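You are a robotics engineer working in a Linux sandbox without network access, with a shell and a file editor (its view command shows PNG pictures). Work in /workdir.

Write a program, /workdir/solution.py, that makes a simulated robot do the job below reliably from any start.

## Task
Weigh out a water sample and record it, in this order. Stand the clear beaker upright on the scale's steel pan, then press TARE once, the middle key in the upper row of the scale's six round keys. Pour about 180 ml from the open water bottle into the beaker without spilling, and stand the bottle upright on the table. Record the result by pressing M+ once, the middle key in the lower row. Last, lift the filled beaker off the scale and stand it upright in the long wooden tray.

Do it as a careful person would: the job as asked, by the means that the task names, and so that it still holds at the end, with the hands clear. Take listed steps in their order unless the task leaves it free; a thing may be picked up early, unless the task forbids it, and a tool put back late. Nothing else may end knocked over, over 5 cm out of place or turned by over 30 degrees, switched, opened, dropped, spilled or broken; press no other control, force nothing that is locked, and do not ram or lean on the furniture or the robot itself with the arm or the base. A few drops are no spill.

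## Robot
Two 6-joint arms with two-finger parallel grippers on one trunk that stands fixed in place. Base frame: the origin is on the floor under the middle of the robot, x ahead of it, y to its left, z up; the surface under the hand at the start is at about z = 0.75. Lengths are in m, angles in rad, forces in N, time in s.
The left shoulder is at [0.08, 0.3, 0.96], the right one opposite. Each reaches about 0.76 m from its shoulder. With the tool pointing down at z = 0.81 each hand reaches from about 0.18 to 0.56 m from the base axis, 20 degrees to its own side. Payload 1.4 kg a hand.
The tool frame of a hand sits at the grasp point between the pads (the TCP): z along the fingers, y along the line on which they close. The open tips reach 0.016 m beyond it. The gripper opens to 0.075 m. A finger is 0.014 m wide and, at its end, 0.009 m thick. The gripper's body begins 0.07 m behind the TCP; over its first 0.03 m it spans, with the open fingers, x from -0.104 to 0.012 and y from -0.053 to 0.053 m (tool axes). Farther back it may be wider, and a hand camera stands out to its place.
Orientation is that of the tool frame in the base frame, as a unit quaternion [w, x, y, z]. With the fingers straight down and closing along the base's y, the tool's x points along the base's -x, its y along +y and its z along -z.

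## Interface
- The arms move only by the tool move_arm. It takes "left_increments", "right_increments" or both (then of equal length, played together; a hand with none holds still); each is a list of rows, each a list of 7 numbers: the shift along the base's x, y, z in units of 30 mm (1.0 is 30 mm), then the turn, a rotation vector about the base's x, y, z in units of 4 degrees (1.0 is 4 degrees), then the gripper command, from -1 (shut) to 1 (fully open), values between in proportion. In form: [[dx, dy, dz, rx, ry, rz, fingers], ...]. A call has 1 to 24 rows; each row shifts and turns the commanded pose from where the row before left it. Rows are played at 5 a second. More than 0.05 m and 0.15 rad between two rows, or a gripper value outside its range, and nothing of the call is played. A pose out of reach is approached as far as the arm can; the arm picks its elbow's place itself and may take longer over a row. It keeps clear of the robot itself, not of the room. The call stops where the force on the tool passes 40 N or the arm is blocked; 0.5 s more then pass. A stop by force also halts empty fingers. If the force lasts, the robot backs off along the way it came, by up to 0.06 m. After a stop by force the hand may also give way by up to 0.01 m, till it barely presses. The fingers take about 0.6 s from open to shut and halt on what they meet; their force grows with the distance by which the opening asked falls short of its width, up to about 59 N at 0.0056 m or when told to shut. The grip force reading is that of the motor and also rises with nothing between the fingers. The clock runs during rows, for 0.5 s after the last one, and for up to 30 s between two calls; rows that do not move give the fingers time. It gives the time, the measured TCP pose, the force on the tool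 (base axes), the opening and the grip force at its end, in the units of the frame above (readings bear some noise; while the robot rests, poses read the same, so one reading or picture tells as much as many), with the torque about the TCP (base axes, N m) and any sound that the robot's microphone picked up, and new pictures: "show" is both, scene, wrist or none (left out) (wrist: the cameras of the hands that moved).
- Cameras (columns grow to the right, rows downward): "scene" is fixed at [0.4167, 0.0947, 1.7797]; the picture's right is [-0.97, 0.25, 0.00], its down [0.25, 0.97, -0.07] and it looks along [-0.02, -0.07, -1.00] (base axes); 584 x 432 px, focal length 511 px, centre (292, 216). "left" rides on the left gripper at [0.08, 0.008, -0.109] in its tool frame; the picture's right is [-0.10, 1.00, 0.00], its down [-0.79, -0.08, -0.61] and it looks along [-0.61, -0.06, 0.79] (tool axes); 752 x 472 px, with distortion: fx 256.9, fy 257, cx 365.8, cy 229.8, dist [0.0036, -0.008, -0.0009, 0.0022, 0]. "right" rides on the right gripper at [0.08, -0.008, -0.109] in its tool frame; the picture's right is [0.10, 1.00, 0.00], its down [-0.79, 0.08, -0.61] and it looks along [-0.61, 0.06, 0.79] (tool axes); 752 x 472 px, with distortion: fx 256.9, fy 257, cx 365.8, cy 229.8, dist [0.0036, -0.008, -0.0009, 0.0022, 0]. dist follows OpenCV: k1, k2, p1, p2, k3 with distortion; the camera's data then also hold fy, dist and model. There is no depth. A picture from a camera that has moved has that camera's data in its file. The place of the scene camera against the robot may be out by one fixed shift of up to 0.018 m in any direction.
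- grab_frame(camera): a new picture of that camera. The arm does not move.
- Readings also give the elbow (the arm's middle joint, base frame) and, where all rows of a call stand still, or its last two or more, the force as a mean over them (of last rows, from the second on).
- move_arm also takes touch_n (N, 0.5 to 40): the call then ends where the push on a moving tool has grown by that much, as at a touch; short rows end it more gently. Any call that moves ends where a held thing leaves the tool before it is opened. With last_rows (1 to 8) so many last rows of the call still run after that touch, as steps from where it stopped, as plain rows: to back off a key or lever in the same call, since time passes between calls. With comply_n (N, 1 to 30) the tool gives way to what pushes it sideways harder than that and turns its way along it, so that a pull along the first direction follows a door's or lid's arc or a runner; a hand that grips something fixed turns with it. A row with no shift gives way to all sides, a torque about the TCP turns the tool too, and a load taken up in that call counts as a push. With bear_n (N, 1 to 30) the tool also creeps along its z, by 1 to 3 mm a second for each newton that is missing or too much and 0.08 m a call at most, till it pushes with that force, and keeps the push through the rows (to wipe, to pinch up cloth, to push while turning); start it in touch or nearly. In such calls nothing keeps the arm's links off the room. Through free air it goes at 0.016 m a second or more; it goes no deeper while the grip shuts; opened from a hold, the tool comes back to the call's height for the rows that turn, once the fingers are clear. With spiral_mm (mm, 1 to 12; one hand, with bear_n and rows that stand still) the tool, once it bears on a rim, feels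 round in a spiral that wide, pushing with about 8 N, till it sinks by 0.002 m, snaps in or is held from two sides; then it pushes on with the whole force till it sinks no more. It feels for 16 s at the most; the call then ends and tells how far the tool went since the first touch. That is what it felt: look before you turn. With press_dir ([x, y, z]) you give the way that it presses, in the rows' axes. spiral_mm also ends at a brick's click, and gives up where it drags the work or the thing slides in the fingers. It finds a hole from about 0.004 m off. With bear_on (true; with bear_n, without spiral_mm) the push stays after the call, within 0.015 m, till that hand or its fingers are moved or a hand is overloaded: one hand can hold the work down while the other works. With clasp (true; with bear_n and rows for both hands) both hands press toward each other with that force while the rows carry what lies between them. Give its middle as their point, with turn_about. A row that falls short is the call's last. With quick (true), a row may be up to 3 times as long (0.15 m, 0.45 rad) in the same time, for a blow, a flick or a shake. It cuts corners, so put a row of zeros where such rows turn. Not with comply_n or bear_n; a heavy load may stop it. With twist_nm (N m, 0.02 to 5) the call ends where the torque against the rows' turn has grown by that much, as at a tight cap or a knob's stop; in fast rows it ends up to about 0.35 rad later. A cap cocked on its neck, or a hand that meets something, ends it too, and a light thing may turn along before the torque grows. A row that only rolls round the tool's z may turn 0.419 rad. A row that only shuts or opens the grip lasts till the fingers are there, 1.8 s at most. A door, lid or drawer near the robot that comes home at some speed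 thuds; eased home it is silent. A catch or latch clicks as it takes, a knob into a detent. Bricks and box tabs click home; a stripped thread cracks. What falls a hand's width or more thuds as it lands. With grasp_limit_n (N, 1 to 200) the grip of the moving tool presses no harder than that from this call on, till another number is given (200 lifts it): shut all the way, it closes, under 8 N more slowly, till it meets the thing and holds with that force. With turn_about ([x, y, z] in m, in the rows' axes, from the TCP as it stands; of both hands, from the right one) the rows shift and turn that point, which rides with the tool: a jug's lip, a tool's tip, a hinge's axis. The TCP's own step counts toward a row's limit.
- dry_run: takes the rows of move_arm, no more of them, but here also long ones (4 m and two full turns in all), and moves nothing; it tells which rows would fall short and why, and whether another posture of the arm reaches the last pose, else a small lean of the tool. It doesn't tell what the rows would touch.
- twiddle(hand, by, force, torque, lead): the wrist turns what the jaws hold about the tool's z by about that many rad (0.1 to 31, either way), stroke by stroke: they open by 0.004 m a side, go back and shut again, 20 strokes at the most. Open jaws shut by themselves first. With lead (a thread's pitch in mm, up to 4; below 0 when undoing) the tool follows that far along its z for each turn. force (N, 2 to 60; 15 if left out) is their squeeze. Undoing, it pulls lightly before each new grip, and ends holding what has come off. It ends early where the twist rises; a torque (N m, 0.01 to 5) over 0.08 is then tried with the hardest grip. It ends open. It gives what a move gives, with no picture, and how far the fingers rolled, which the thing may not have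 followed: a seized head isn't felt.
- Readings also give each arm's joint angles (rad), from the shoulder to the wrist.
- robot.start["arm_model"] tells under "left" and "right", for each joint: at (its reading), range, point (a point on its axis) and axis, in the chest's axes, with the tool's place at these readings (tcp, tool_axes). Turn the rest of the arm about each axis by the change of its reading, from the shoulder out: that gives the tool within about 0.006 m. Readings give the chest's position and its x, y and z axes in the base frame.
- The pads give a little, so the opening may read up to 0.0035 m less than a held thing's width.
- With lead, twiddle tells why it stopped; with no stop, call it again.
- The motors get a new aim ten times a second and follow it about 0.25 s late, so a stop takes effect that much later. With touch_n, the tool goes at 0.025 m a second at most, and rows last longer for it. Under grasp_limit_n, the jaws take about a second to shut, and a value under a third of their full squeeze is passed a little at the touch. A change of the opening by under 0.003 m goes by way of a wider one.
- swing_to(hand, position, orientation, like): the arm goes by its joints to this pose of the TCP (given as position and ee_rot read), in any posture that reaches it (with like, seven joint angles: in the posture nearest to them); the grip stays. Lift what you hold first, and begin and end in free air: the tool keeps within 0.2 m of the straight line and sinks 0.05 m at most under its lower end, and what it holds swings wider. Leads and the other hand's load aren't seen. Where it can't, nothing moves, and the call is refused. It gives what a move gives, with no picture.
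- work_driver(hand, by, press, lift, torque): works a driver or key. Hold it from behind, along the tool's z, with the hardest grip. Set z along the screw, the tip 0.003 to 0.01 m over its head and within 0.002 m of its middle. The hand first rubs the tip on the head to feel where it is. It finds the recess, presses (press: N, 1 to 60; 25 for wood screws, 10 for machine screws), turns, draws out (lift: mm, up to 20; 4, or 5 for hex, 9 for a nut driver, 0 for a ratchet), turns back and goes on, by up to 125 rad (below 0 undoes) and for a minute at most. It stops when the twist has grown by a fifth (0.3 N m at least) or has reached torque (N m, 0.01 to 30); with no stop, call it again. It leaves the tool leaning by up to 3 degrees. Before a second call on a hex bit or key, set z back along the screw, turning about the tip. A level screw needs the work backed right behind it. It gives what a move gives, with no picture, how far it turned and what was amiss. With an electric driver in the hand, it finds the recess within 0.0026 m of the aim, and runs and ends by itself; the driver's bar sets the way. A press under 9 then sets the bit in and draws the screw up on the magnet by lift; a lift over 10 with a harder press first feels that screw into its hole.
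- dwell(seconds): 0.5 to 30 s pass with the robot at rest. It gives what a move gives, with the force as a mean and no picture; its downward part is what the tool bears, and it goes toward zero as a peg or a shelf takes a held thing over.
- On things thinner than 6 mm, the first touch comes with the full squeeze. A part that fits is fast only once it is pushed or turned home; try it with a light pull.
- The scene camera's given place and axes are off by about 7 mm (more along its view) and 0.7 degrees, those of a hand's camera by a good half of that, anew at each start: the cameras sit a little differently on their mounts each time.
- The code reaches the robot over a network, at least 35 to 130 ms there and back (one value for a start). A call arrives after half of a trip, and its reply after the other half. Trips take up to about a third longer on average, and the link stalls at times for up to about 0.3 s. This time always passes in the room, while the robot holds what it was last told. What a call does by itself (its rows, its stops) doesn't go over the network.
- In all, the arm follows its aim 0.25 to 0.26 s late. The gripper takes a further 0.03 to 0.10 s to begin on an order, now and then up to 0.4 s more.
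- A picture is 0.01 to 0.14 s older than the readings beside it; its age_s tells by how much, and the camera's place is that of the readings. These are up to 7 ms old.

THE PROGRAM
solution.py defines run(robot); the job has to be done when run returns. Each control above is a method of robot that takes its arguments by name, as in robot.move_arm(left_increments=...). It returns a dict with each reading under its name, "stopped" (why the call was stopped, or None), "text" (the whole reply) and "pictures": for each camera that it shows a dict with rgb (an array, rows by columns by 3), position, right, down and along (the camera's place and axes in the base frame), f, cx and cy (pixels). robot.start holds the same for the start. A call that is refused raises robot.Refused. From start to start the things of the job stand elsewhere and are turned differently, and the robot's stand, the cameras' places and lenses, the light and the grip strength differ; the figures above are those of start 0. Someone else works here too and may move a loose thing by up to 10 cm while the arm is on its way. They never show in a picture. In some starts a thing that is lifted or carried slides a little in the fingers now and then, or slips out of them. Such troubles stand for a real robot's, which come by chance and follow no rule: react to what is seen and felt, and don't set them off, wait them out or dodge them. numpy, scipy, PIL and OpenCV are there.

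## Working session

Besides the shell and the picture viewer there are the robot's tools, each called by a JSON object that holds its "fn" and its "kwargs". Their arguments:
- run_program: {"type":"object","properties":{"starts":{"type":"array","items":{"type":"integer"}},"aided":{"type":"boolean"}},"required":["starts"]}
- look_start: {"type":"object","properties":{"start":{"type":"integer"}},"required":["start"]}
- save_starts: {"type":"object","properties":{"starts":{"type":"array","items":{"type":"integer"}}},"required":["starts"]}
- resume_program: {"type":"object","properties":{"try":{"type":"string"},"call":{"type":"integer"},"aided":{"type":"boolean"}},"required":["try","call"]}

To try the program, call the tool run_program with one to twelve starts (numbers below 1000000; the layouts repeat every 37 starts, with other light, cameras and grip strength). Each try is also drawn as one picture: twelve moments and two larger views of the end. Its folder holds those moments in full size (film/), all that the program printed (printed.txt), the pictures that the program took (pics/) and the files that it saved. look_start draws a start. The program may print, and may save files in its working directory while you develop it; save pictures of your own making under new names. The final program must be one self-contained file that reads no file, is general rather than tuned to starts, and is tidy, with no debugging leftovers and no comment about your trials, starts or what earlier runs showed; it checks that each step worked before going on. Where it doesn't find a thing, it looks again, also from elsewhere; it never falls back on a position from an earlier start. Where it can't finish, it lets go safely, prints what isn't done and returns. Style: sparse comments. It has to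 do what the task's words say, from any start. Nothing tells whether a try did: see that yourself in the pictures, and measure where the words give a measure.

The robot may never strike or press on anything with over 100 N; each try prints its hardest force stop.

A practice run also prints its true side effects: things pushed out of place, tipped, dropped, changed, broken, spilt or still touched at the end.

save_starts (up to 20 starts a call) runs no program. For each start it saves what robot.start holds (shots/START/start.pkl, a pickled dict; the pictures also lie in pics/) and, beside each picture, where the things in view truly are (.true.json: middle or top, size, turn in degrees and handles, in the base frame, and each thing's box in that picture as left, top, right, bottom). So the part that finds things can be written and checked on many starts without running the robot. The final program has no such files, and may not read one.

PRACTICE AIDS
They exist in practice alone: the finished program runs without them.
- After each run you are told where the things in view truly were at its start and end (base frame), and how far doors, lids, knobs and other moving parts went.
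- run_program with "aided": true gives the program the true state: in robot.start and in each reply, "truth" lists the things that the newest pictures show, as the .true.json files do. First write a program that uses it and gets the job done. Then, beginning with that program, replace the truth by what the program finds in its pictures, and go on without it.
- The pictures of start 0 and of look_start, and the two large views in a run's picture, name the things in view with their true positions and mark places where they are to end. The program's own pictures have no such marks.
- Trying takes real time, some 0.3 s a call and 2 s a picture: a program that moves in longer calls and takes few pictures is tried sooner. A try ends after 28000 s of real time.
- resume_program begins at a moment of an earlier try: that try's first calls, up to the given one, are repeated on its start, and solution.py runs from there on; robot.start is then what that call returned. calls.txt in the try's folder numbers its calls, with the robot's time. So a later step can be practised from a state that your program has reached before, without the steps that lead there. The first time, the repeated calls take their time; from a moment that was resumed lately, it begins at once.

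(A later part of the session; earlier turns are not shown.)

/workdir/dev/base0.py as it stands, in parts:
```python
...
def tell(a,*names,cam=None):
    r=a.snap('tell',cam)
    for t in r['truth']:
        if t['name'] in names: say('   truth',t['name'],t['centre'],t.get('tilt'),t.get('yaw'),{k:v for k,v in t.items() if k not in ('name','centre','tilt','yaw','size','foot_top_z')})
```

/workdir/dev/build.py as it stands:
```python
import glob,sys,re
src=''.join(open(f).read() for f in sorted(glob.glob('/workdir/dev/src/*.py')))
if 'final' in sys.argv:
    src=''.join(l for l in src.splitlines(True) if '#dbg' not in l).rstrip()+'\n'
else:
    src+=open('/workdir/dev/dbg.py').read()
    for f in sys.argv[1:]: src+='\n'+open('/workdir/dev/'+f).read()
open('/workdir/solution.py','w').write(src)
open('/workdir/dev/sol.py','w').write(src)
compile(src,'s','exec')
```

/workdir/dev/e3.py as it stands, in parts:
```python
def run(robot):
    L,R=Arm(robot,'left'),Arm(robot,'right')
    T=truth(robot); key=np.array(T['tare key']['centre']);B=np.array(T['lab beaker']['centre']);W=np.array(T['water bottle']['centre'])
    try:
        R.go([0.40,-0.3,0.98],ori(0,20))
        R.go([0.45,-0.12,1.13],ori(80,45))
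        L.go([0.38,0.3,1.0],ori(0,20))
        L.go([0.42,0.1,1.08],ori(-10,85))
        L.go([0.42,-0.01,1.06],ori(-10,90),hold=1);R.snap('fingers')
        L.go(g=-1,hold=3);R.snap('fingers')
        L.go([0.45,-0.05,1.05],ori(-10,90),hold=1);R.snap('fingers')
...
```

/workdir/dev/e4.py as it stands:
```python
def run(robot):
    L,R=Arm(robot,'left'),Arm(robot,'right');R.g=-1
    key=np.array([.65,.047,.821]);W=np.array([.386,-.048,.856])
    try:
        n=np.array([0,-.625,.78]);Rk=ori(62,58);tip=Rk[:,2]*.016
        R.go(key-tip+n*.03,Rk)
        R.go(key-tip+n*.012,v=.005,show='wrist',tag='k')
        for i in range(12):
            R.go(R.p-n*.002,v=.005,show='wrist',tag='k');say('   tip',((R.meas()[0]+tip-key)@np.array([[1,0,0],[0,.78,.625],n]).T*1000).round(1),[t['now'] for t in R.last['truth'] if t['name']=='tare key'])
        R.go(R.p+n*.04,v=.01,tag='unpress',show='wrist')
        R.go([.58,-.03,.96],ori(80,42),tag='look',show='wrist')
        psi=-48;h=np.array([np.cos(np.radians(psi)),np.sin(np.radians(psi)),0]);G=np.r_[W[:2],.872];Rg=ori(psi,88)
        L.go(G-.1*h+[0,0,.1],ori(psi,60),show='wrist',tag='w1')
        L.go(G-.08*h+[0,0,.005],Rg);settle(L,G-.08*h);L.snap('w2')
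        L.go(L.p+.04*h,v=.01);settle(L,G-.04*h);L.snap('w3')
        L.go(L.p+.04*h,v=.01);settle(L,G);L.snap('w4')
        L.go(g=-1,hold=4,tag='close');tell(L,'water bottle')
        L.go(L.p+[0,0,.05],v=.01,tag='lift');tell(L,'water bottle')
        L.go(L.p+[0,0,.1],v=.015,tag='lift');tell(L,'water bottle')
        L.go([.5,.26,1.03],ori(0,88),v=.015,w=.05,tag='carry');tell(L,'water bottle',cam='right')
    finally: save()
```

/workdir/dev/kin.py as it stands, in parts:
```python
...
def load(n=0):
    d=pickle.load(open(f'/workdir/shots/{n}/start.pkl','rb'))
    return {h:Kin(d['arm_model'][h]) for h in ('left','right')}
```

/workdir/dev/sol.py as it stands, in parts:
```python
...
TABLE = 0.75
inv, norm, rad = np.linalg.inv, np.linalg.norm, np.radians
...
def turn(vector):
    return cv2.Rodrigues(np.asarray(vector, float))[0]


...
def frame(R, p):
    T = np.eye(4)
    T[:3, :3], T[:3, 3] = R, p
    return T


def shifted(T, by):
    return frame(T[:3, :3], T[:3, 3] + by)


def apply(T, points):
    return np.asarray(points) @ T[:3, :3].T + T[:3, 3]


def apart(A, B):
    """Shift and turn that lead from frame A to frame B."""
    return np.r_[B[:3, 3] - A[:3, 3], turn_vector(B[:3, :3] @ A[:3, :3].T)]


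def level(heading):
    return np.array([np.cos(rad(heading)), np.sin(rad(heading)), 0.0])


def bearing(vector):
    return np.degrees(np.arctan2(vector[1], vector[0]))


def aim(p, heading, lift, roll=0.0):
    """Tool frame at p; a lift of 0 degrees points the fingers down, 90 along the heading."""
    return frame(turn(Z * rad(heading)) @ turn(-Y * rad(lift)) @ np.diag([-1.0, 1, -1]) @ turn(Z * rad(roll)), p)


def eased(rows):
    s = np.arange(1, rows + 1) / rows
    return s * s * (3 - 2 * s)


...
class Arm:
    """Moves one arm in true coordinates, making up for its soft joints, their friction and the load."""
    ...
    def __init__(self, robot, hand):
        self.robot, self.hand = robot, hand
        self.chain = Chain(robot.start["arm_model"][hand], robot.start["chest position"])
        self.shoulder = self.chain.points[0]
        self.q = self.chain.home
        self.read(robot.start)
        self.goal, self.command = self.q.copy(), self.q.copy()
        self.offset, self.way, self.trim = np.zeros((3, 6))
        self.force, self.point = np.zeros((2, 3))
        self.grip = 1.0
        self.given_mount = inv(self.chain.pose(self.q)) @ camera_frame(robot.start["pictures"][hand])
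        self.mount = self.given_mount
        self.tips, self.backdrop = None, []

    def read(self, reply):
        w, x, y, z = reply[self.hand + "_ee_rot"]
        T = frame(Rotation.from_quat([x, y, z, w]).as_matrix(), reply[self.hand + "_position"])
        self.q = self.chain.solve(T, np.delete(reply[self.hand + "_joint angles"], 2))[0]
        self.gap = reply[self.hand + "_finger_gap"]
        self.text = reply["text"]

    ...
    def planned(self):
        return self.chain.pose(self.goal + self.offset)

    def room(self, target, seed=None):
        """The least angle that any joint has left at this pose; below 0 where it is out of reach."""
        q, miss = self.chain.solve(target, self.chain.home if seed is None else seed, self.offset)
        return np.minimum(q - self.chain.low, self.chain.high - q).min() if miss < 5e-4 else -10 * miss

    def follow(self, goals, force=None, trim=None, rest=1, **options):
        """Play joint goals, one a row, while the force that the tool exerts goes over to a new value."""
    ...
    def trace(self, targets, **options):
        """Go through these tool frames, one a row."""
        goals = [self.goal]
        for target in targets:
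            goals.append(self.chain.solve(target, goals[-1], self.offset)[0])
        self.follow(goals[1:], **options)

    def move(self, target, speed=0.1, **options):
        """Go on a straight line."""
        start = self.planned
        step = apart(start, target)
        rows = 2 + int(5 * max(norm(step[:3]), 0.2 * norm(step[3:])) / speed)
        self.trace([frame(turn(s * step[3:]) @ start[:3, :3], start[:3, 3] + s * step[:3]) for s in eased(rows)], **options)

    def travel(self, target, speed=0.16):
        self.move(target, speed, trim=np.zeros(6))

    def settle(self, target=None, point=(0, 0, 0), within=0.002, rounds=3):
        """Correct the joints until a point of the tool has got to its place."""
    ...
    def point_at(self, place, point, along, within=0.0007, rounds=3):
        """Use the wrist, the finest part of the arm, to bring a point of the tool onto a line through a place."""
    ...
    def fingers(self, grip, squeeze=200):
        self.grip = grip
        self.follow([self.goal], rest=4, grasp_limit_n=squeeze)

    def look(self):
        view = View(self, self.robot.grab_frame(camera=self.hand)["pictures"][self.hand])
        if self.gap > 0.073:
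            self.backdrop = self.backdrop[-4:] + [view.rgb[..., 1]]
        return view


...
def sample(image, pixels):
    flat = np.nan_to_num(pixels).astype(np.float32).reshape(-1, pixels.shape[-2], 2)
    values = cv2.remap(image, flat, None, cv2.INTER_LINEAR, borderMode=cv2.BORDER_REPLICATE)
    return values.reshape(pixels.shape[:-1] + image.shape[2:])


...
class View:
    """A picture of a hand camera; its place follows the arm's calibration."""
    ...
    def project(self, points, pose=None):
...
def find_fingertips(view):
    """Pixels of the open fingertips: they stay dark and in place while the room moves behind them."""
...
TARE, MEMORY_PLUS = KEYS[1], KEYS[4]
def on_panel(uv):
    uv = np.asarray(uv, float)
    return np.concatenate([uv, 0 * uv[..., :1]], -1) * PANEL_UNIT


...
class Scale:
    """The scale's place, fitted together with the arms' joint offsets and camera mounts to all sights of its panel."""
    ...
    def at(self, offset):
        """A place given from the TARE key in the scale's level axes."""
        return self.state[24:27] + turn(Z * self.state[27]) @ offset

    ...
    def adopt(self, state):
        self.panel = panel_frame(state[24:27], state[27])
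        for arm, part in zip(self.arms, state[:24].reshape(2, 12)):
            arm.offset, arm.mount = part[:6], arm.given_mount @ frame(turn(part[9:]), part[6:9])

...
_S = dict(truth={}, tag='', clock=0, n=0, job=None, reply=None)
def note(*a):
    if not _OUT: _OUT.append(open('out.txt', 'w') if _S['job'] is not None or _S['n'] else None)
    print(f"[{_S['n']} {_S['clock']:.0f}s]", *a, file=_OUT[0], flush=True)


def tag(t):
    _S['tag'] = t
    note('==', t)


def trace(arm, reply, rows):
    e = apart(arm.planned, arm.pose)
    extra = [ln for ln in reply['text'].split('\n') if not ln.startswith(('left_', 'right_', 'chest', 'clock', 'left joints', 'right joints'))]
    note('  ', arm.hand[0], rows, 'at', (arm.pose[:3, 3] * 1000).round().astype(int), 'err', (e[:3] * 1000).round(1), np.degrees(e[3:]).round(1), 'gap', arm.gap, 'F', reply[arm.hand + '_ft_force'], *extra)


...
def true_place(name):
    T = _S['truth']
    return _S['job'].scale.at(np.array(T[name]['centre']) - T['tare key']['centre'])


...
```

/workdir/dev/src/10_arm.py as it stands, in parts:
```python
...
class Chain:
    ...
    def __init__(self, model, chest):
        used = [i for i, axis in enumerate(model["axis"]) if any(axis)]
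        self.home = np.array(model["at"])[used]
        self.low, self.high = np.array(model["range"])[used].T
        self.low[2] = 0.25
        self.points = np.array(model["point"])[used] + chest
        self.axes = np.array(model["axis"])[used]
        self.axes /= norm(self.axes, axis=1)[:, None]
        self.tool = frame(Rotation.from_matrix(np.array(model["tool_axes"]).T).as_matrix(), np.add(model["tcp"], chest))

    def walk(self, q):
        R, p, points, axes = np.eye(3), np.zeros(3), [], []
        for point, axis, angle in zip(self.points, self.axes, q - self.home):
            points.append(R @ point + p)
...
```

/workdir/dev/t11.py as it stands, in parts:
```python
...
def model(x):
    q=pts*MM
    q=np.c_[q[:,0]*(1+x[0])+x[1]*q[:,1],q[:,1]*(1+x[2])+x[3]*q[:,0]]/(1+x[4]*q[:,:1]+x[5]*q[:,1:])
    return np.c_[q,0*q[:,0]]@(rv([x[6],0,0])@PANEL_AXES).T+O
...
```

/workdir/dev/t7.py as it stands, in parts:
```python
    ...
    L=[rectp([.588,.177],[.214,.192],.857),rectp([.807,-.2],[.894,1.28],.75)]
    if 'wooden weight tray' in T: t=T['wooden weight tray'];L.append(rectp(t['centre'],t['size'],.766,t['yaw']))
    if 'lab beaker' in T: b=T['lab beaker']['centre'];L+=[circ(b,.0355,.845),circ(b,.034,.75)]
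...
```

View /workdir/pics/a.png

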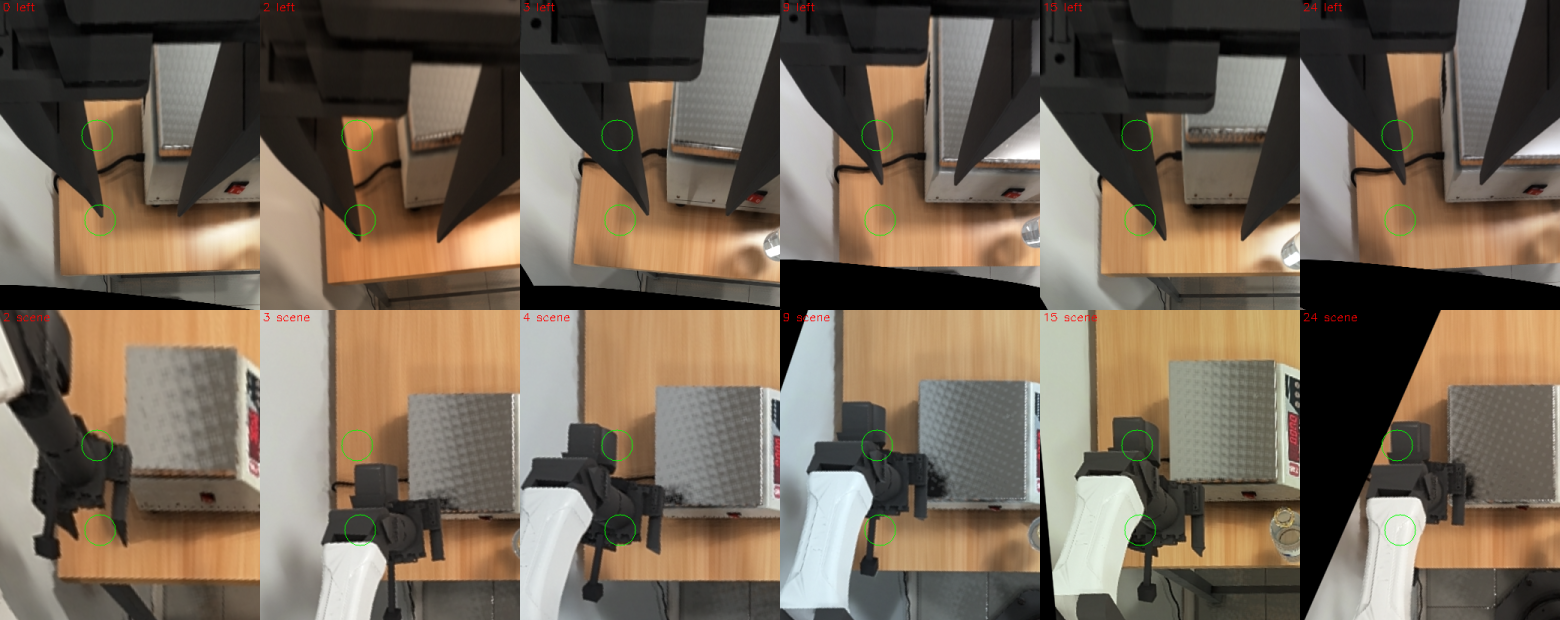

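```bash
cd /workdir/dev/src
cat > 40_display.py <<'E'
DIGIT_CENTRES = (-100.1, -86.7, -73.3, -60.0, -46.6)
SEGMENTS = np.array([[(-1.6, 6.5), (1.6, 6.5)], [(3.8, 4.4), (3.8, 2.2)], [(3.8, -2.2), (3.8, -4.4)],
                     [(-1.6, -6.4), (1.6, -6.4)], [(-3.8, -4.4), (-3.8, -2.2)], [(-3.8, 2.2), (-3.8, 4.4)],
                     [(-1.4, 0), (1.4, 0)], [(0, 3.2), (0, -3.2)]])
GLYPHS = {"0": "abcdef", "1": "bc", "2": "abdeg", "3": "abcdg", "4": "bcfg", "5": "acdfg", "6": "acdefg",
          "7": "abc", "8": "abcdefg", "9": "abcdfg", "-": "g", " ": ""}
GLYPH_SEGMENTS = np.array([[name in lit for name in "abcdefg"] for lit in GLYPHS.values()], float)


def read_display(view, panel):
    """The grams that the display shows, or None where it cannot be read."""
    spots = SEGMENTS + SEGMENTS[..., 1:] * [0.11, 0] + np.array([(u, 10) for u in DIGIT_CENTRES])[:, None, None]
    span = np.arange(-1.5, 1.6, 0.5)
    shifts = np.dstack(np.meshgrid(span, span)).reshape(-1, 1, 1, 1, 2)
    redness = view.rgb[..., 0] - view.rgb[..., 1]
    levels = sample(redness, view.project(apply(panel, on_panel(spots + shifts)))).mean(-1)
    levels = levels[..., :7] - levels[..., 7:]
    levels = levels[np.maximum(levels, 0).sum((1, 2)).argmax()]
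    bright = levels.max(1)
    if np.median(bright) < 12:
        return None
    levels = np.clip(levels / np.maximum(0.85 * bright, 0.6 * np.median(bright))[:, None], 0, 1)
    misfit = ((levels[:, None] - GLYPH_SEGMENTS) ** 2).sum(-1)
    text = "".join(list(GLYPHS)[i] for i in misfit.argmin(1)).strip()
    ranked = np.sort(misfit, 1)
    note('display', repr(text), ranked[:, 0].max().round(2), (ranked[:, 1] - ranked[:, 0]).min().round(2), np.median(bright).round())  #dbg
    if ranked[:, 0].max() > 1 or (ranked[:, 1] - ranked[:, 0]).min() < 0.1 or not text.lstrip("-").isdigit() or len(text) < 4:
        return None
    return int(text)


E
cat > 90_job.py <<'E'
BEAKER_RADIUS, BEAKER_HEIGHT = 0.035, 0.095
BOTTLE_RADIUS, BOTTLE_HEIGHT, MOUTH_RADIUS = 0.032, 0.213, 0.012
PAN = np.array([-0.062, 0.130, 0.036])
PRESS_POINT = np.array([0.005, 0.001, 0.016])


def first_with_room(arm, plans, margin):
    rooms = []
    for plan in plans:
        rooms.append(min(arm.room(T) for T in plan))
        if rooms[-1] >= margin:
            return plan
    note('little room', max(rooms))
    return plans[int(np.argmax(rooms))]


class Job:
    def __init__(self, robot):
        _S['job'] = self  #dbg
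        self.robot = robot
        self.left, self.right = Arm(robot, "left"), Arm(robot, "right")
        self.scale = Scale((self.left, self.right))
        for arm in self.scale.arms:
            arm.backdrop = [View(arm, robot.start["pictures"][arm.hand]).rgb[..., 1]]

    def look_from(self, arm, place, heading, lift):
        arm.travel(first_with_room(arm, [[aim(place, heading, l)] for l in range(lift, 81, 5)], 0.12)[0])
        return arm.look()

    def calibrate(self, view):
        if view.arm.tips is None and len(view.arm.backdrop) > 1:
            tips = find_fingertips(view)
            view.arm.tips = None if tips is None else (view, tips)
        return self.scale.see(view)

    def survey(self):
        L, R, S = self.left, self.right, self.scale
        tag('survey')
        for arm in (L, R):
            arm.travel(aim(arm.pose[:3, 3] + [-0.01, 0, 0.12], 0, 20))
        self.calibrate(self.look_from(R, (0.45, -0.26, 1.02), 35, 20))
        self.calibrate(self.look_from(R, S.at((-0.09, -0.19, 0.2)), 60, 30))
        self.calibrate(self.look_from(R, S.at((-0.2, -0.12, 0.21)), 10, 20))
        self.calibrate(self.look_from(R, S.at((-0.06, -0.17, 0.2)), 30, 35))
        self.calibrate(self.look_from(R, (0.42, -0.3, 1.02), 20, 20))
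        tag('survey left')
        self.calibrate(self.look_from(L, S.at((-0.22, 0.08, 0.24)), -20, 25))
        self.calibrate(self.look_from(L, S.at((-0.2, -0.09, 0.23)), 10, 30))
        self.calibrate(self.look_from(L, S.at((-0.14, -0.06, 0.22)), -15, 35))
        note('state', np.degrees(S.state[:6]), S.state[6:9] * 1000, np.degrees(S.state[12:18]), S.state[18:21] * 1000, S.state[24:27] * 1000, S.heading)

    def approach(self, arm, grasp, name):
        ahead = level(bearing(grasp[:3, 2]))
        top = 0.2 if name == 'bottle' else 0.14
        place = grasp[:3, 3] - 0.12 * ahead
        tag(name + ' high')
        v = self.look_from(arm, (place[0], place[1], max(0.97, grasp[2, 3] + 0.14)), bearing(ahead), 30)
        if name == 'beaker': self.scale.see(v)
        tag(name + ' near')
        arm.travel(shifted(grasp, -0.085 * ahead + 0.06 * Z))
        arm.look()
        arm.move(shifted(grasp, -0.072 * ahead + 0.008 * Z))
        arm.settle(within=0.004, rounds=2)
        arm.look()
        self.close_on(arm, grasp, name)

    def close_on(self, arm, grasp, name):
        ahead = level(bearing(grasp[:3, 2]))
        tag(name + ' mid')
        arm.point_at(grasp[:3, 3] + 0.008 * Z, (0, 0, 0.01), ahead, within=0.0015, rounds=2)
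        arm.move(shifted(grasp, -0.04 * ahead), 0.05)
        arm.point_at(grasp[:3, 3], (0, 0, 0.01), ahead, within=0.0015, rounds=2)
        arm.look()
        tag(name + ' in')
        arm.move(grasp, 0.04)
        arm.look()
        arm.fingers(-1, 30 if name == 'beaker' else 45)
        arm.look()

    def set_down(self, arm, target):
        arm.move(shifted(target, 0.015 * Z), 0.05)
        arm.settle(within=0.004, rounds=2)
        arm.move(shifted(target, -0.002 * Z), 0.02)
        arm.move(shifted(target, -0.004 * Z), 0.0004, force=-1.0 * Z) if 0 else arm.follow([arm.goal] * 8, force=-1.0 * Z)
        arm.goal, arm.way = arm.q.copy(), np.zeros(6)
        arm.follow([arm.goal] * 3, force=np.zeros(3), trim=np.zeros(6))
        arm.fingers(1)

    def tell(self, arm, name):
        arm.look()
        t = _S['truth'][name]
        note('truth', name, (true_place(name) * 1000).round(), t.get('tilt'), 'in tool', (apply(inv(arm.pose), true_place(name)) * 1000).round(1), {k: v for k, v in t.items() if k not in ('name', 'centre', 'tilt', 'yaw', 'size', 'foot_top_z')})

    def park_bottle(self):
        L, S = self.left, self.scale
        spot, park = true_place('water bottle'), S.at((-0.207, 0.314, 0))
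        spot[2] = park[2] = TABLE + 0.118
        plans = []
        for lift in (80, 75, 70, 65):
            for swing in (15, 30):
                plan = []
                for p in (spot, park):
                    h = bearing(p - L.shoulder) + swing
                    plan += [aim(p + 0.008 * level(h), h, lift), aim(p - 0.065 * level(h) + 0.008 * Z, h, lift)]
                plans.append(plan)
        grasp, _, self.parked, _ = first_with_room(L, plans, 0.12)
        note('bottle plan', [p is grasp for p, *_ in plans].index(True))
        self.approach(L, grasp, 'bottle')
        self.in_hand = inv(grasp) @ frame(turn(Z * rad(bearing(grasp[:3, 2]))), (*spot[:2], TABLE))
        L.point = apply(self.in_hand, (0, 0, 0.08))
        tag('bottle lift')
        L.move(shifted(grasp, 0.03 * Z), 0.03, force=4.3 * Z)
        self.tell(L, 'water bottle')
        L.move(shifted(grasp, 0.145 * Z), 0.08)
        L.move(shifted(self.parked, 0.145 * Z), 0.1)
        self.tell(L, 'water bottle')
        tag('bottle down')
        self.set_down(L, self.parked)
        self.tell(L, 'water bottle')
        L.move(self.parked, 0.03)
        L.settle(within=0.003, rounds=2)
        self.tell(L, 'water bottle')

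    def carry_beaker(self, spot, floor, goal, goal_floor, weight):
        R = self.right
        plans = []
        for lift in (55, 60, 65, 70, 75):
            plan = []
            for p, z in ((spot, floor), (goal, goal_floor)):
                h = bearing(p - R.shoulder)
                plan += [aim((*p[:2] + 0.004 * level(h)[:2], z + 0.073), h, lift), aim((*p[:2], TABLE + 0.107 + 0.073 + 0.035), h, lift)]
            plans.append(plan)
        grasp, up, down, over = first_with_room(R, plans, 0.2)
        self.approach(R, grasp, 'beaker')
        R.point = apply(inv(grasp), (*spot[:2], floor + 0.04))
        tag('beaker lift')
        R.move(shifted(grasp, 0.03 * Z), 0.03, force=weight * Z)
        self.tell(R, 'lab beaker')
        R.move(up, 0.08)
        R.move(over, 0.08)
        self.tell(R, 'lab beaker')
        tag('beaker down')
        self.set_down(R, down)
        self.tell(R, 'lab beaker')
        back = -level(bearing(down[:3, 2]))
        R.move(shifted(R.planned, 0.07 * back + 0.01 * Z), 0.04)
        self.tell(R, 'lab beaker')
        R.move(shifted(R.planned, 0.04 * back + 0.06 * Z))
        self.tell(R, 'lab beaker')

    def press(self, key, name):
        R, S = self.right, self.scale
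        tag('press ' + name)
        place, normal = apply(S.panel, on_panel(key)), S.panel[:3, 2]
        plans = []
        for s in np.linspace(0, 1, 12):
            T = aim(place, S.heading + 75 - 28 * s, 50 + 26 * s, -30)
            plans.append([shifted(T, gap * normal - T[:3, :3] @ PRESS_POINT) for gap in (0, 0.04)])
        touch, ready = first_with_room(R, plans, 0.28)
        R.grip = -1
        R.travel(shifted(ready, 0.03 * normal - 0.03 * ready[:3, 2]))
        R.move(shifted(touch, 0.025 * normal))

        def measure():
            view = R.look()
            T = S.see(view)
            read_display(view, T)
            e = apply(inv(T), apply(view.tool, PRESS_POINT)) - on_panel(key)
            note('tip', (e * 1000).round(1), _S['truth'][name]['now'])
            return apply(view.tool, PRESS_POINT) - T[:3, :3] @ e

        for gap in (0.012, 0.007, 0.004, 0.002):
            place = measure()
            R.move(frame(touch[:3, :3], place + gap * normal - touch[:3, :3] @ PRESS_POINT), 0.02)
            R.settle(point=PRESS_POINT, within=0.003, rounds=1)
            R.point_at(place, PRESS_POINT, normal)
        place = measure()
        R.point = PRESS_POINT
        R.move(frame(touch[:3, :3], place - touch[:3, :3] @ PRESS_POINT), 0.01)
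        measure()
        for force in (0.5, 1, 1.5, 2, 3, 4, 5, 6):
            R.follow([R.goal] * 2, force=-force * normal)
            note('force', force)
            measure()
            if _S['truth'][name]['now'] >= 0.001: break
        R.move(shifted(R.planned, 0.015 * normal), 0.02, force=np.zeros(3))
        measure()
        R.move(shifted(ready, 0.03 * normal - 0.03 * ready[:3, 2]))
        measure()

    def pour(self, beaker):
        L, R, S = self.left, self.right, self.scale
        tag('watch')
        R.grip = 1
        view = self.look_from(R, (*S.at((-0.07, -0.1, 0))[:2], 0.96), 65, 50)
        panel = S.see(view)
        tag('bottle again')
        L.fingers(-1, 45)
        L.move(shifted(self.parked, 0.03 * Z), 0.03, force=4.3 * Z)
        L.move(shifted(self.parked, 0.145 * Z), 0.08)
        heading = 0
        ahead, out = level(heading), level(heading - 90)
        lip = np.array([*beaker[:2], TABLE + 0.107 + BEAKER_HEIGHT + 0.05]) - 0.012 * out

        def pose(tilt):
            Rb = turn(ahead * rad(tilt)) @ turn(Z * rad(heading))
            p = lip - out * np.interp(tilt, (0, 45), (0.1, 0)) + Z * np.interp(tilt, (0, 45, 65), (0.11, 0.05, 0))
            return frame(Rb, p - Rb @ [0, -MOUTH_RADIUS, BOTTLE_HEIGHT]) @ inv(self.in_hand)

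        tag('tilt')
        L.move(pose(0), 0.08)
        self.tell(R, 'water bottle')
        L.trace([pose(45 * s) for s in eased(14)])
        L.settle(within=0.004)
        self.tell(R, 'water bottle')
        tag('pour')
        tilt, grams = 45, 0
        while grams < 172 and tilt < 105:
            step = 3 if tilt < 60 else 1.5 if grams < 120 else 0.5
            L.point = apply(self.in_hand, (0, 0, 0.08 + 0.02 * (tilt / 90) ** 3))
            L.trace([pose(tilt + step * s) for s in (0.5, 1)], force=(4.3 - grams * 0.0098) * Z, rest=0)
            tilt += step
            for k in range(3 if grams > 5 else 1):
                view = R.look()
                g = read_display(view, panel)
                grams = g if g is not None else grams
                note('tilt', tilt, _S['truth']['water bottle'].get('tilt'), 'grams', g)
                if grams > 5 and k < 2: self.robot.dwell(seconds=0.5)
        tag('untilt')
        L.trace([pose(tilt + (45 - tilt) * s) for s in eased(12)])
        read_display(R.look(), panel)
        L.trace([pose(45 - 45 * s) for s in eased(12)])
        L.move(shifted(self.parked, 0.145 * Z), 0.08)
        self.set_down(L, self.parked)
        self.tell(L, 'water bottle')
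        back = -level(bearing(self.parked[:3, 2]))
        L.move(shifted(L.planned, 0.07 * back + 0.01 * Z), 0.04)
        L.move(shifted(L.planned, 0.02 * back + 0.14 * Z))
        read_display(R.look(), panel)

    def do(self):
        self.survey()
        self.park_bottle()
        spot = self.scale.at(PAN + [-0.045, -0.04, 0])
        self.carry_beaker(true_place('lab beaker'), TABLE, spot, spot[2], 1.0)
        self.press(TARE, 'tare key')
        self.pour(true_place('lab beaker'))
        self.press(MEMORY_PLUS, 'memory plus key')
        self.right.grip = 1
        self.right.move(shifted(self.right.planned, 0.1 * Z - 0.04 * self.right.planned[:3, 2]))
        self.carry_beaker(true_place('lab beaker'), spot[2], true_place('wooden weight tray'), TABLE + 0.006, 2.8)


def run(robot):
    Job(robot).do()
E
cd ..; python build.py
cat > fake.py <<'E'
# kinematic stand-in for a quick check of the motion plan
import sol,pickle,json,glob,sys,numpy as np
from sol import *
s=int(sys.argv[1])
class Fake:
    Refused=Exception
    def __init__(f):
        f.start=pickle.load(open(f'../shots/{s}/start.pkl','rb'))
        f.start['truth']=[t for g in glob.glob(f'../shots/{s}/pics/*.true.json') for t in json.load(open(g))['things']]
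        f.arm={h:Arm(f,h) for h in ('left','right')};f.T={h:a.pose for h,a in f.arm.items()};f.r=dict(f.start);f.r.pop('truth')
    def move_arm(f,**k):
        for h,a in f.arm.items():
            for r in k.get(h+'_increments',[]):
                r=np.array(r);assert norm(r[:3])*.03<.05 and norm(r[3:6])*rad(4)<.15
                f.T[h]=frame(turn(r[3:6]*rad(4))@f.T[h][:3,:3],f.T[h][:3,3]+r[:3]*.03)
            j=sol._S['job'];b=getattr(j,h);T=b.chain.pose(b.goal);x,y,z,w=Rotation.from_matrix(T[:3,:3]).as_quat()
            f.r.update({h+'_position':T[:3,3],h+'_ee_rot':[w,x,y,z],h+'_joint angles':np.insert(b.goal,2,0),'text':''})
        return dict(f.r)
    def dwell(f,**k): return dict(f.r)
    def grab_frame(f,camera): 
        b=getattr(sol._S['job'],camera);p=dict(f.start['pictures'][camera]);C=b.chain.pose(b.q)@b.given_mount
        p.update(position=C[:3,3],right=C[:3,0],down=C[:3,1],along=C[:3,2]);return dict(pictures={camera:p})
def see(self,view):
    self.state[24:27]=sol._S['truth']['tare key']['centre'];self.adopt(self.state);return self.panel
Scale.see=see
old=Arm.trace
def tr(self,targets,**k):
    old(self,targets,**k);m=norm(apart(self.planned,targets[-1])[:3]);r=np.minimum(self.goal-self.chain.low,self.chain.high-self.goal)
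    if m>.001 or r.min()<.1: print(sol._S['tag'],self.hand,'miss',round(m,3),'room',r.round(2))
Arm.trace=tr
sol.run(Fake())
E
for s in 0 15 26 35; do echo start $s; python fake.py $s; grep -E 'room|plan' out.txt; done; rm -f log.pkl
```

```text
start 0
press memory plus key right miss 0.129 room [2.77 0.81 0.   0.16 0.8  0.78]
[18 0s] bottle plan 1
start 15
[18 0s] bottle plan 1
start 26
pour left miss 0.0 room [2.28 1.08 1.02 0.67 0.47 0.08]
[18 0s] bottle plan 5
start 35
tilt left miss 0.0 room [2.6  0.78 0.02 1.32 1.13 1.98]
tilt left miss 0.028 room [2.48 0.69 0.   1.44 0.89 1.36]
pour left miss 0.027 room [2.48 0.68 0.   1.46 0.88 1.3 ]
pour left miss 0.026 room [2.48 0.66 0.   1.48 0.87 1.25]
pour left miss 0.025 room [2.48 0.65 0.   1.49 0.86 1.19]
pour left miss 0.024 room [2.48 0.64 0.   1.51 0.86 1.14]
pour left miss 0.024 room [2.48 0.63 0.   1.53 0.85 1.08]
pour left miss 0.023 room [2.48 0.62 0.   1.53 0.84 1.05]
pour left miss 0.023 room [2.48 0.61 0.   1.52 0.84 1.03]
pour left miss 0.023 room [2.48 0.61 0.   1.51 0.84 1.  ]
pour left miss 0.023 room [2.48 0.6  0.   1.5  0.84 0.97]
pour left miss 0.023 room [2.48 0.6  0.   1.5  0.83 0.94]
pour left miss 0.023 room [2.48 0.6  0.   1.49 0.83 0.91]
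pour left miss 0.023 room [2.48 0.6  0.   1.48 0.83 0.88]
pour left miss 0.023 room [2.48 0.61 0.   1.48 0.83 0.85]
pour left miss 0.023 room [2.48 0.61 0.   1.47 0.83 0.82]
pour left miss 0.023 room [2.48 0.61 0.   1.47 0.82 0.79]
pour left miss 0.023 room [2.48 0.61 0.   1.46 0.82 0.76]
pour left miss 0.023 room [2.48 0.61 0.   1.46 0.82 0.73]
pour left miss 0.023 room [2.48 0.61 0.   1.45 0.82 0.7 ]
pour left miss 0.023 room [2.48 0.61 0.   1.44 0.82 0.67]
pour left miss 0.023 room [2.48 0.61 0.   1.44 0.82 0.64]
pour left miss 0.023 room [2.48 0.61 0.   1.43 0.82 0.61]
pour left miss 0.023 room [2.48 0.61 0.   1.43 0.82 0.59]
pour left miss 0.023 room [2.48 0.61 0.   1.42 0.82 0.56]
pour left miss 0.023 room [2.48 0.61 0.   1.41 0.82 0.53]
pour left miss 0.023 room [2.47 0.61 0.   1.41 0.82 0.5 ]
pour left miss 0.023 room [2.47 0.61 0.   1.4  0.82 0.47]
pour left miss 0.023 room [2.47 0.61 0.   1.39 0.82 0.44]
pour left miss 0.023 room [2.47 0.6  0.   1.39 0.82 0.41]
pour left miss 0.024 room [2.47 0.6  0.   1.38 0.82 0.38]
pour left miss 0.024 room [2.47 0.6  0.   1.38 0.82 0.35]
pour left miss 0.024 room [2.47 0.6  0.   1.37 0.82 0.32]
pour left miss 0.024 room [2.47 0.6  0.   1.36 0.82 0.29]
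pour left miss 0.024 room [2.47 0.6  0.   1.36 0.82 0.26]
pour left miss 0.024 room [2.47 0.6  0.   1.35 0.82 0.23]
pour left miss 0.025 room [2.47 0.6  0.   1.34 0.82 0.2 ]
untilt left miss 0.172 room [2.48 0.48 0.   1.26 0.9  1.35]
untilt left miss 0.0 room [2.6  0.77 0.   1.31 1.13 1.98]
press memory plus key right miss 0.128 room [2.77 0.81 0.   0.16 0.8  0.78]
beaker lift right miss 0.0 room [2.68 0.78 0.1  1.24 1.54 2.06]
[18 0s] bottle plan 1
```

```bash
cd /workdir/dev; python - <<'E'
f='src/10_arm.py';s=open(f).read()
s=s.replace("        self.low[2] = 0.25\n","")
s=s.replace("""np.add(model["tcp"], chest))
""","""np.add(model["tcp"], chest))
        upper, fore = np.diff(self.points[1:4], axis=0)
        straight = self.home[2] - np.arccos(upper @ fore / norm(upper) / norm(fore))
        self.low[2] = straight + 0.12
""")
open(f,'w').write(s)
f='src/90_job.py';s=open(f).read()
s=s.replace("first_with_room(R, plans, 0.28)","first_with_room(R, plans, 0.22)").replace("first_with_room(R, plans, 0.2)","first_with_room(R, plans, 0.15)")
open(f,'w').write(s)
E
python build.py; for s in 0 15 26; do echo start $s; python fake.py $s; grep -E 'room|plan' out.txt; done; rm -f log.pkl
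```

```text
start 0
press memory plus key right miss 0.005 room [2.77 1.05 0.   0.41 0.8  0.78]
[18 0s] bottle plan 1
start 15
[18 0s] bottle plan 1
start 26
pour left miss 0.0 room [2.28 1.08 0.91 0.67 0.47 0.08]
[18 0s] bottle plan 5
```

{"fn": "run_program", "kwargs": {"starts": [0], "aided": true}}

```text
start 0: the program ran to its end; ended at 176 s after 131 calls; force stops 0; side effects: beaker tipped; water is still touched; picture: runs/007_start0/film.png
truly, at the start (base frame, m): lab beaker middle [0.518, -0.06, 0.797], turned 116.0 degrees; weighing surface top [0.588, 0.177, 0.857], turned 0.0 degrees; tare key middle [0.65, 0.047, 0.821], slid to -0.0 (shut 0.0, open 0.001); water bottle middle [0.397, 0.014, 0.856], turned 96.0 degrees; work table top [0.807, -0.2, 0.75], turned 0.0 degrees; memory plus key middle [0.645, 0.032, 0.809], slid to -0.0 (shut 0.0, open 0.001); weight tray top [0.54, -0.21, 0.756], turned 0.0 degrees; steel weighing bowl middle [0.45, -0.35, 0.774], turned 0.0 degrees; scale power switch middle [0.47, 0.141, 0.805], turned to 12.0 degrees (shut -12.0, open 12.0); wooden weight tray middle [0.54, -0.21, 0.758], turned 0.0 degrees; steel scale pan middle [0.588, 0.177, 0.851], turned 0.0 degrees; bench scale middle [0.588, 0.151, 0.802], turned 0.0 degrees; ballast tub middle [0.528, -0.512, 0.793], turned 28.0 degrees; nut middle [0.703, -0.337, 0.758], turned 13.0 degrees; nut middle [0.713, -0.351, 0.758], turned 31.0 degrees; soup spoon middle [0.625, -0.55, 0.759], turned 79.0 degrees
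truly, at the end (base frame, m): lab beaker middle [0.084, 0.405, 0.033], turned 53.0 degrees; weighing surface top [0.588, 0.177, 0.857], turned 0.0 degrees; tare key middle [0.65, 0.047, 0.821], slid to -0.0 (shut 0.0, open 0.001); water bottle middle [0.215, 0.442, 0.936], turned 114.0 degrees; memory plus key middle [0.645, 0.032, 0.809], slid to -0.0 (shut 0.0, open 0.001); weight tray top [0.54, -0.21, 0.756], turned 0.0 degrees; zero key middle [0.632, 0.047, 0.821], slid to -0.0 (shut 0.0, open 0.001); pieces key middle [0.627, 0.032, 0.809], slid to -0.0 (shut 0.0, open 0.001); cal key middle [0.663, 0.032, 0.809], slid to -0.0 (shut 0.0, open 0.001); unit key middle [0.668, 0.047, 0.821], slid to -0.0 (shut 0.0, open 0.001); steel scale pan middle [0.588, 0.177, 0.851], turned 0.0 degrees; wooden weight tray middle [0.54, -0.21, 0.758], turned 0.0 degrees; bench scale middle [0.588, 0.151, 0.802], turned 0.0 degrees; weight case lid middle [0.85, -0.21, 0.8], turned to -0.0 degrees (shut 0.0, open 105.0); nut middle [0.703, -0.337, 0.758], turned 13.0 degrees; wooden weight case middle [0.85, -0.21, 0.765], turned 0.0 degrees
truly, parts that move: tare key slides from 0 (shut) to 1 (open) mm: -0 at the start, -0 to 0.8 on the way, -0 at the end; memory plus key slides from 0 (shut) to 1 (open) mm: -0 at the start, -0 to -0 on the way, -0 at the end; scale power switch turns from -12 (shut) to 12 (open) degrees: 12 at the start, 12 to 12 on the way, 12 at the end; zero key slides from 0 (shut) to 1 (open) mm: -0 at the start, -0 to -0 on the way, -0 at the end; weight case lid turns from 0 (shut) to 105 (open) degrees: -0 at the start, -0 to -0 on the way, -0 at the end; pieces key slides from 0 (shut) to 1 (open) mm: -0 at the start, -0 to -0 on the way, -0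 at the end; cal key slides from 0 (shut) to 1 (open) mm: -0 at the start, -0 to -0 on the way, -0 at the end; unit key slides from 0 (shut) to 1 (open) mm: -0 at the start, -0 to -0 on the way, -0 at the end
^^^^^^^^^^^^^^^^^^^^^^^^^^^^^^^^^^^^^^^^^^^^^^^^^^^^
  File "solution.py", line 195, in trace
    self.follow(goals[1:], **options)
    ~~~~~~~~~~~^^^^^^^^^^^^^^^^^^^^^^
  File "solution.py", line 175, in follow
    self.play(commands[first:first + 24], options)
    ~~~~~~~~~^^^^^^^^^^^^^^^^^^^^^^^^^^^^^^^^^^^^^
  File "solution.py", line 188, in play
    raise Stopped(f"the {self.hand} arm was stopped: {reply['stopped']}")
<run_path>.Stopped: the left arm was stopped: stopped in row 17 (left hand): the arm was blocked (forearm on something outside); the commanded pose is now the measured one
```

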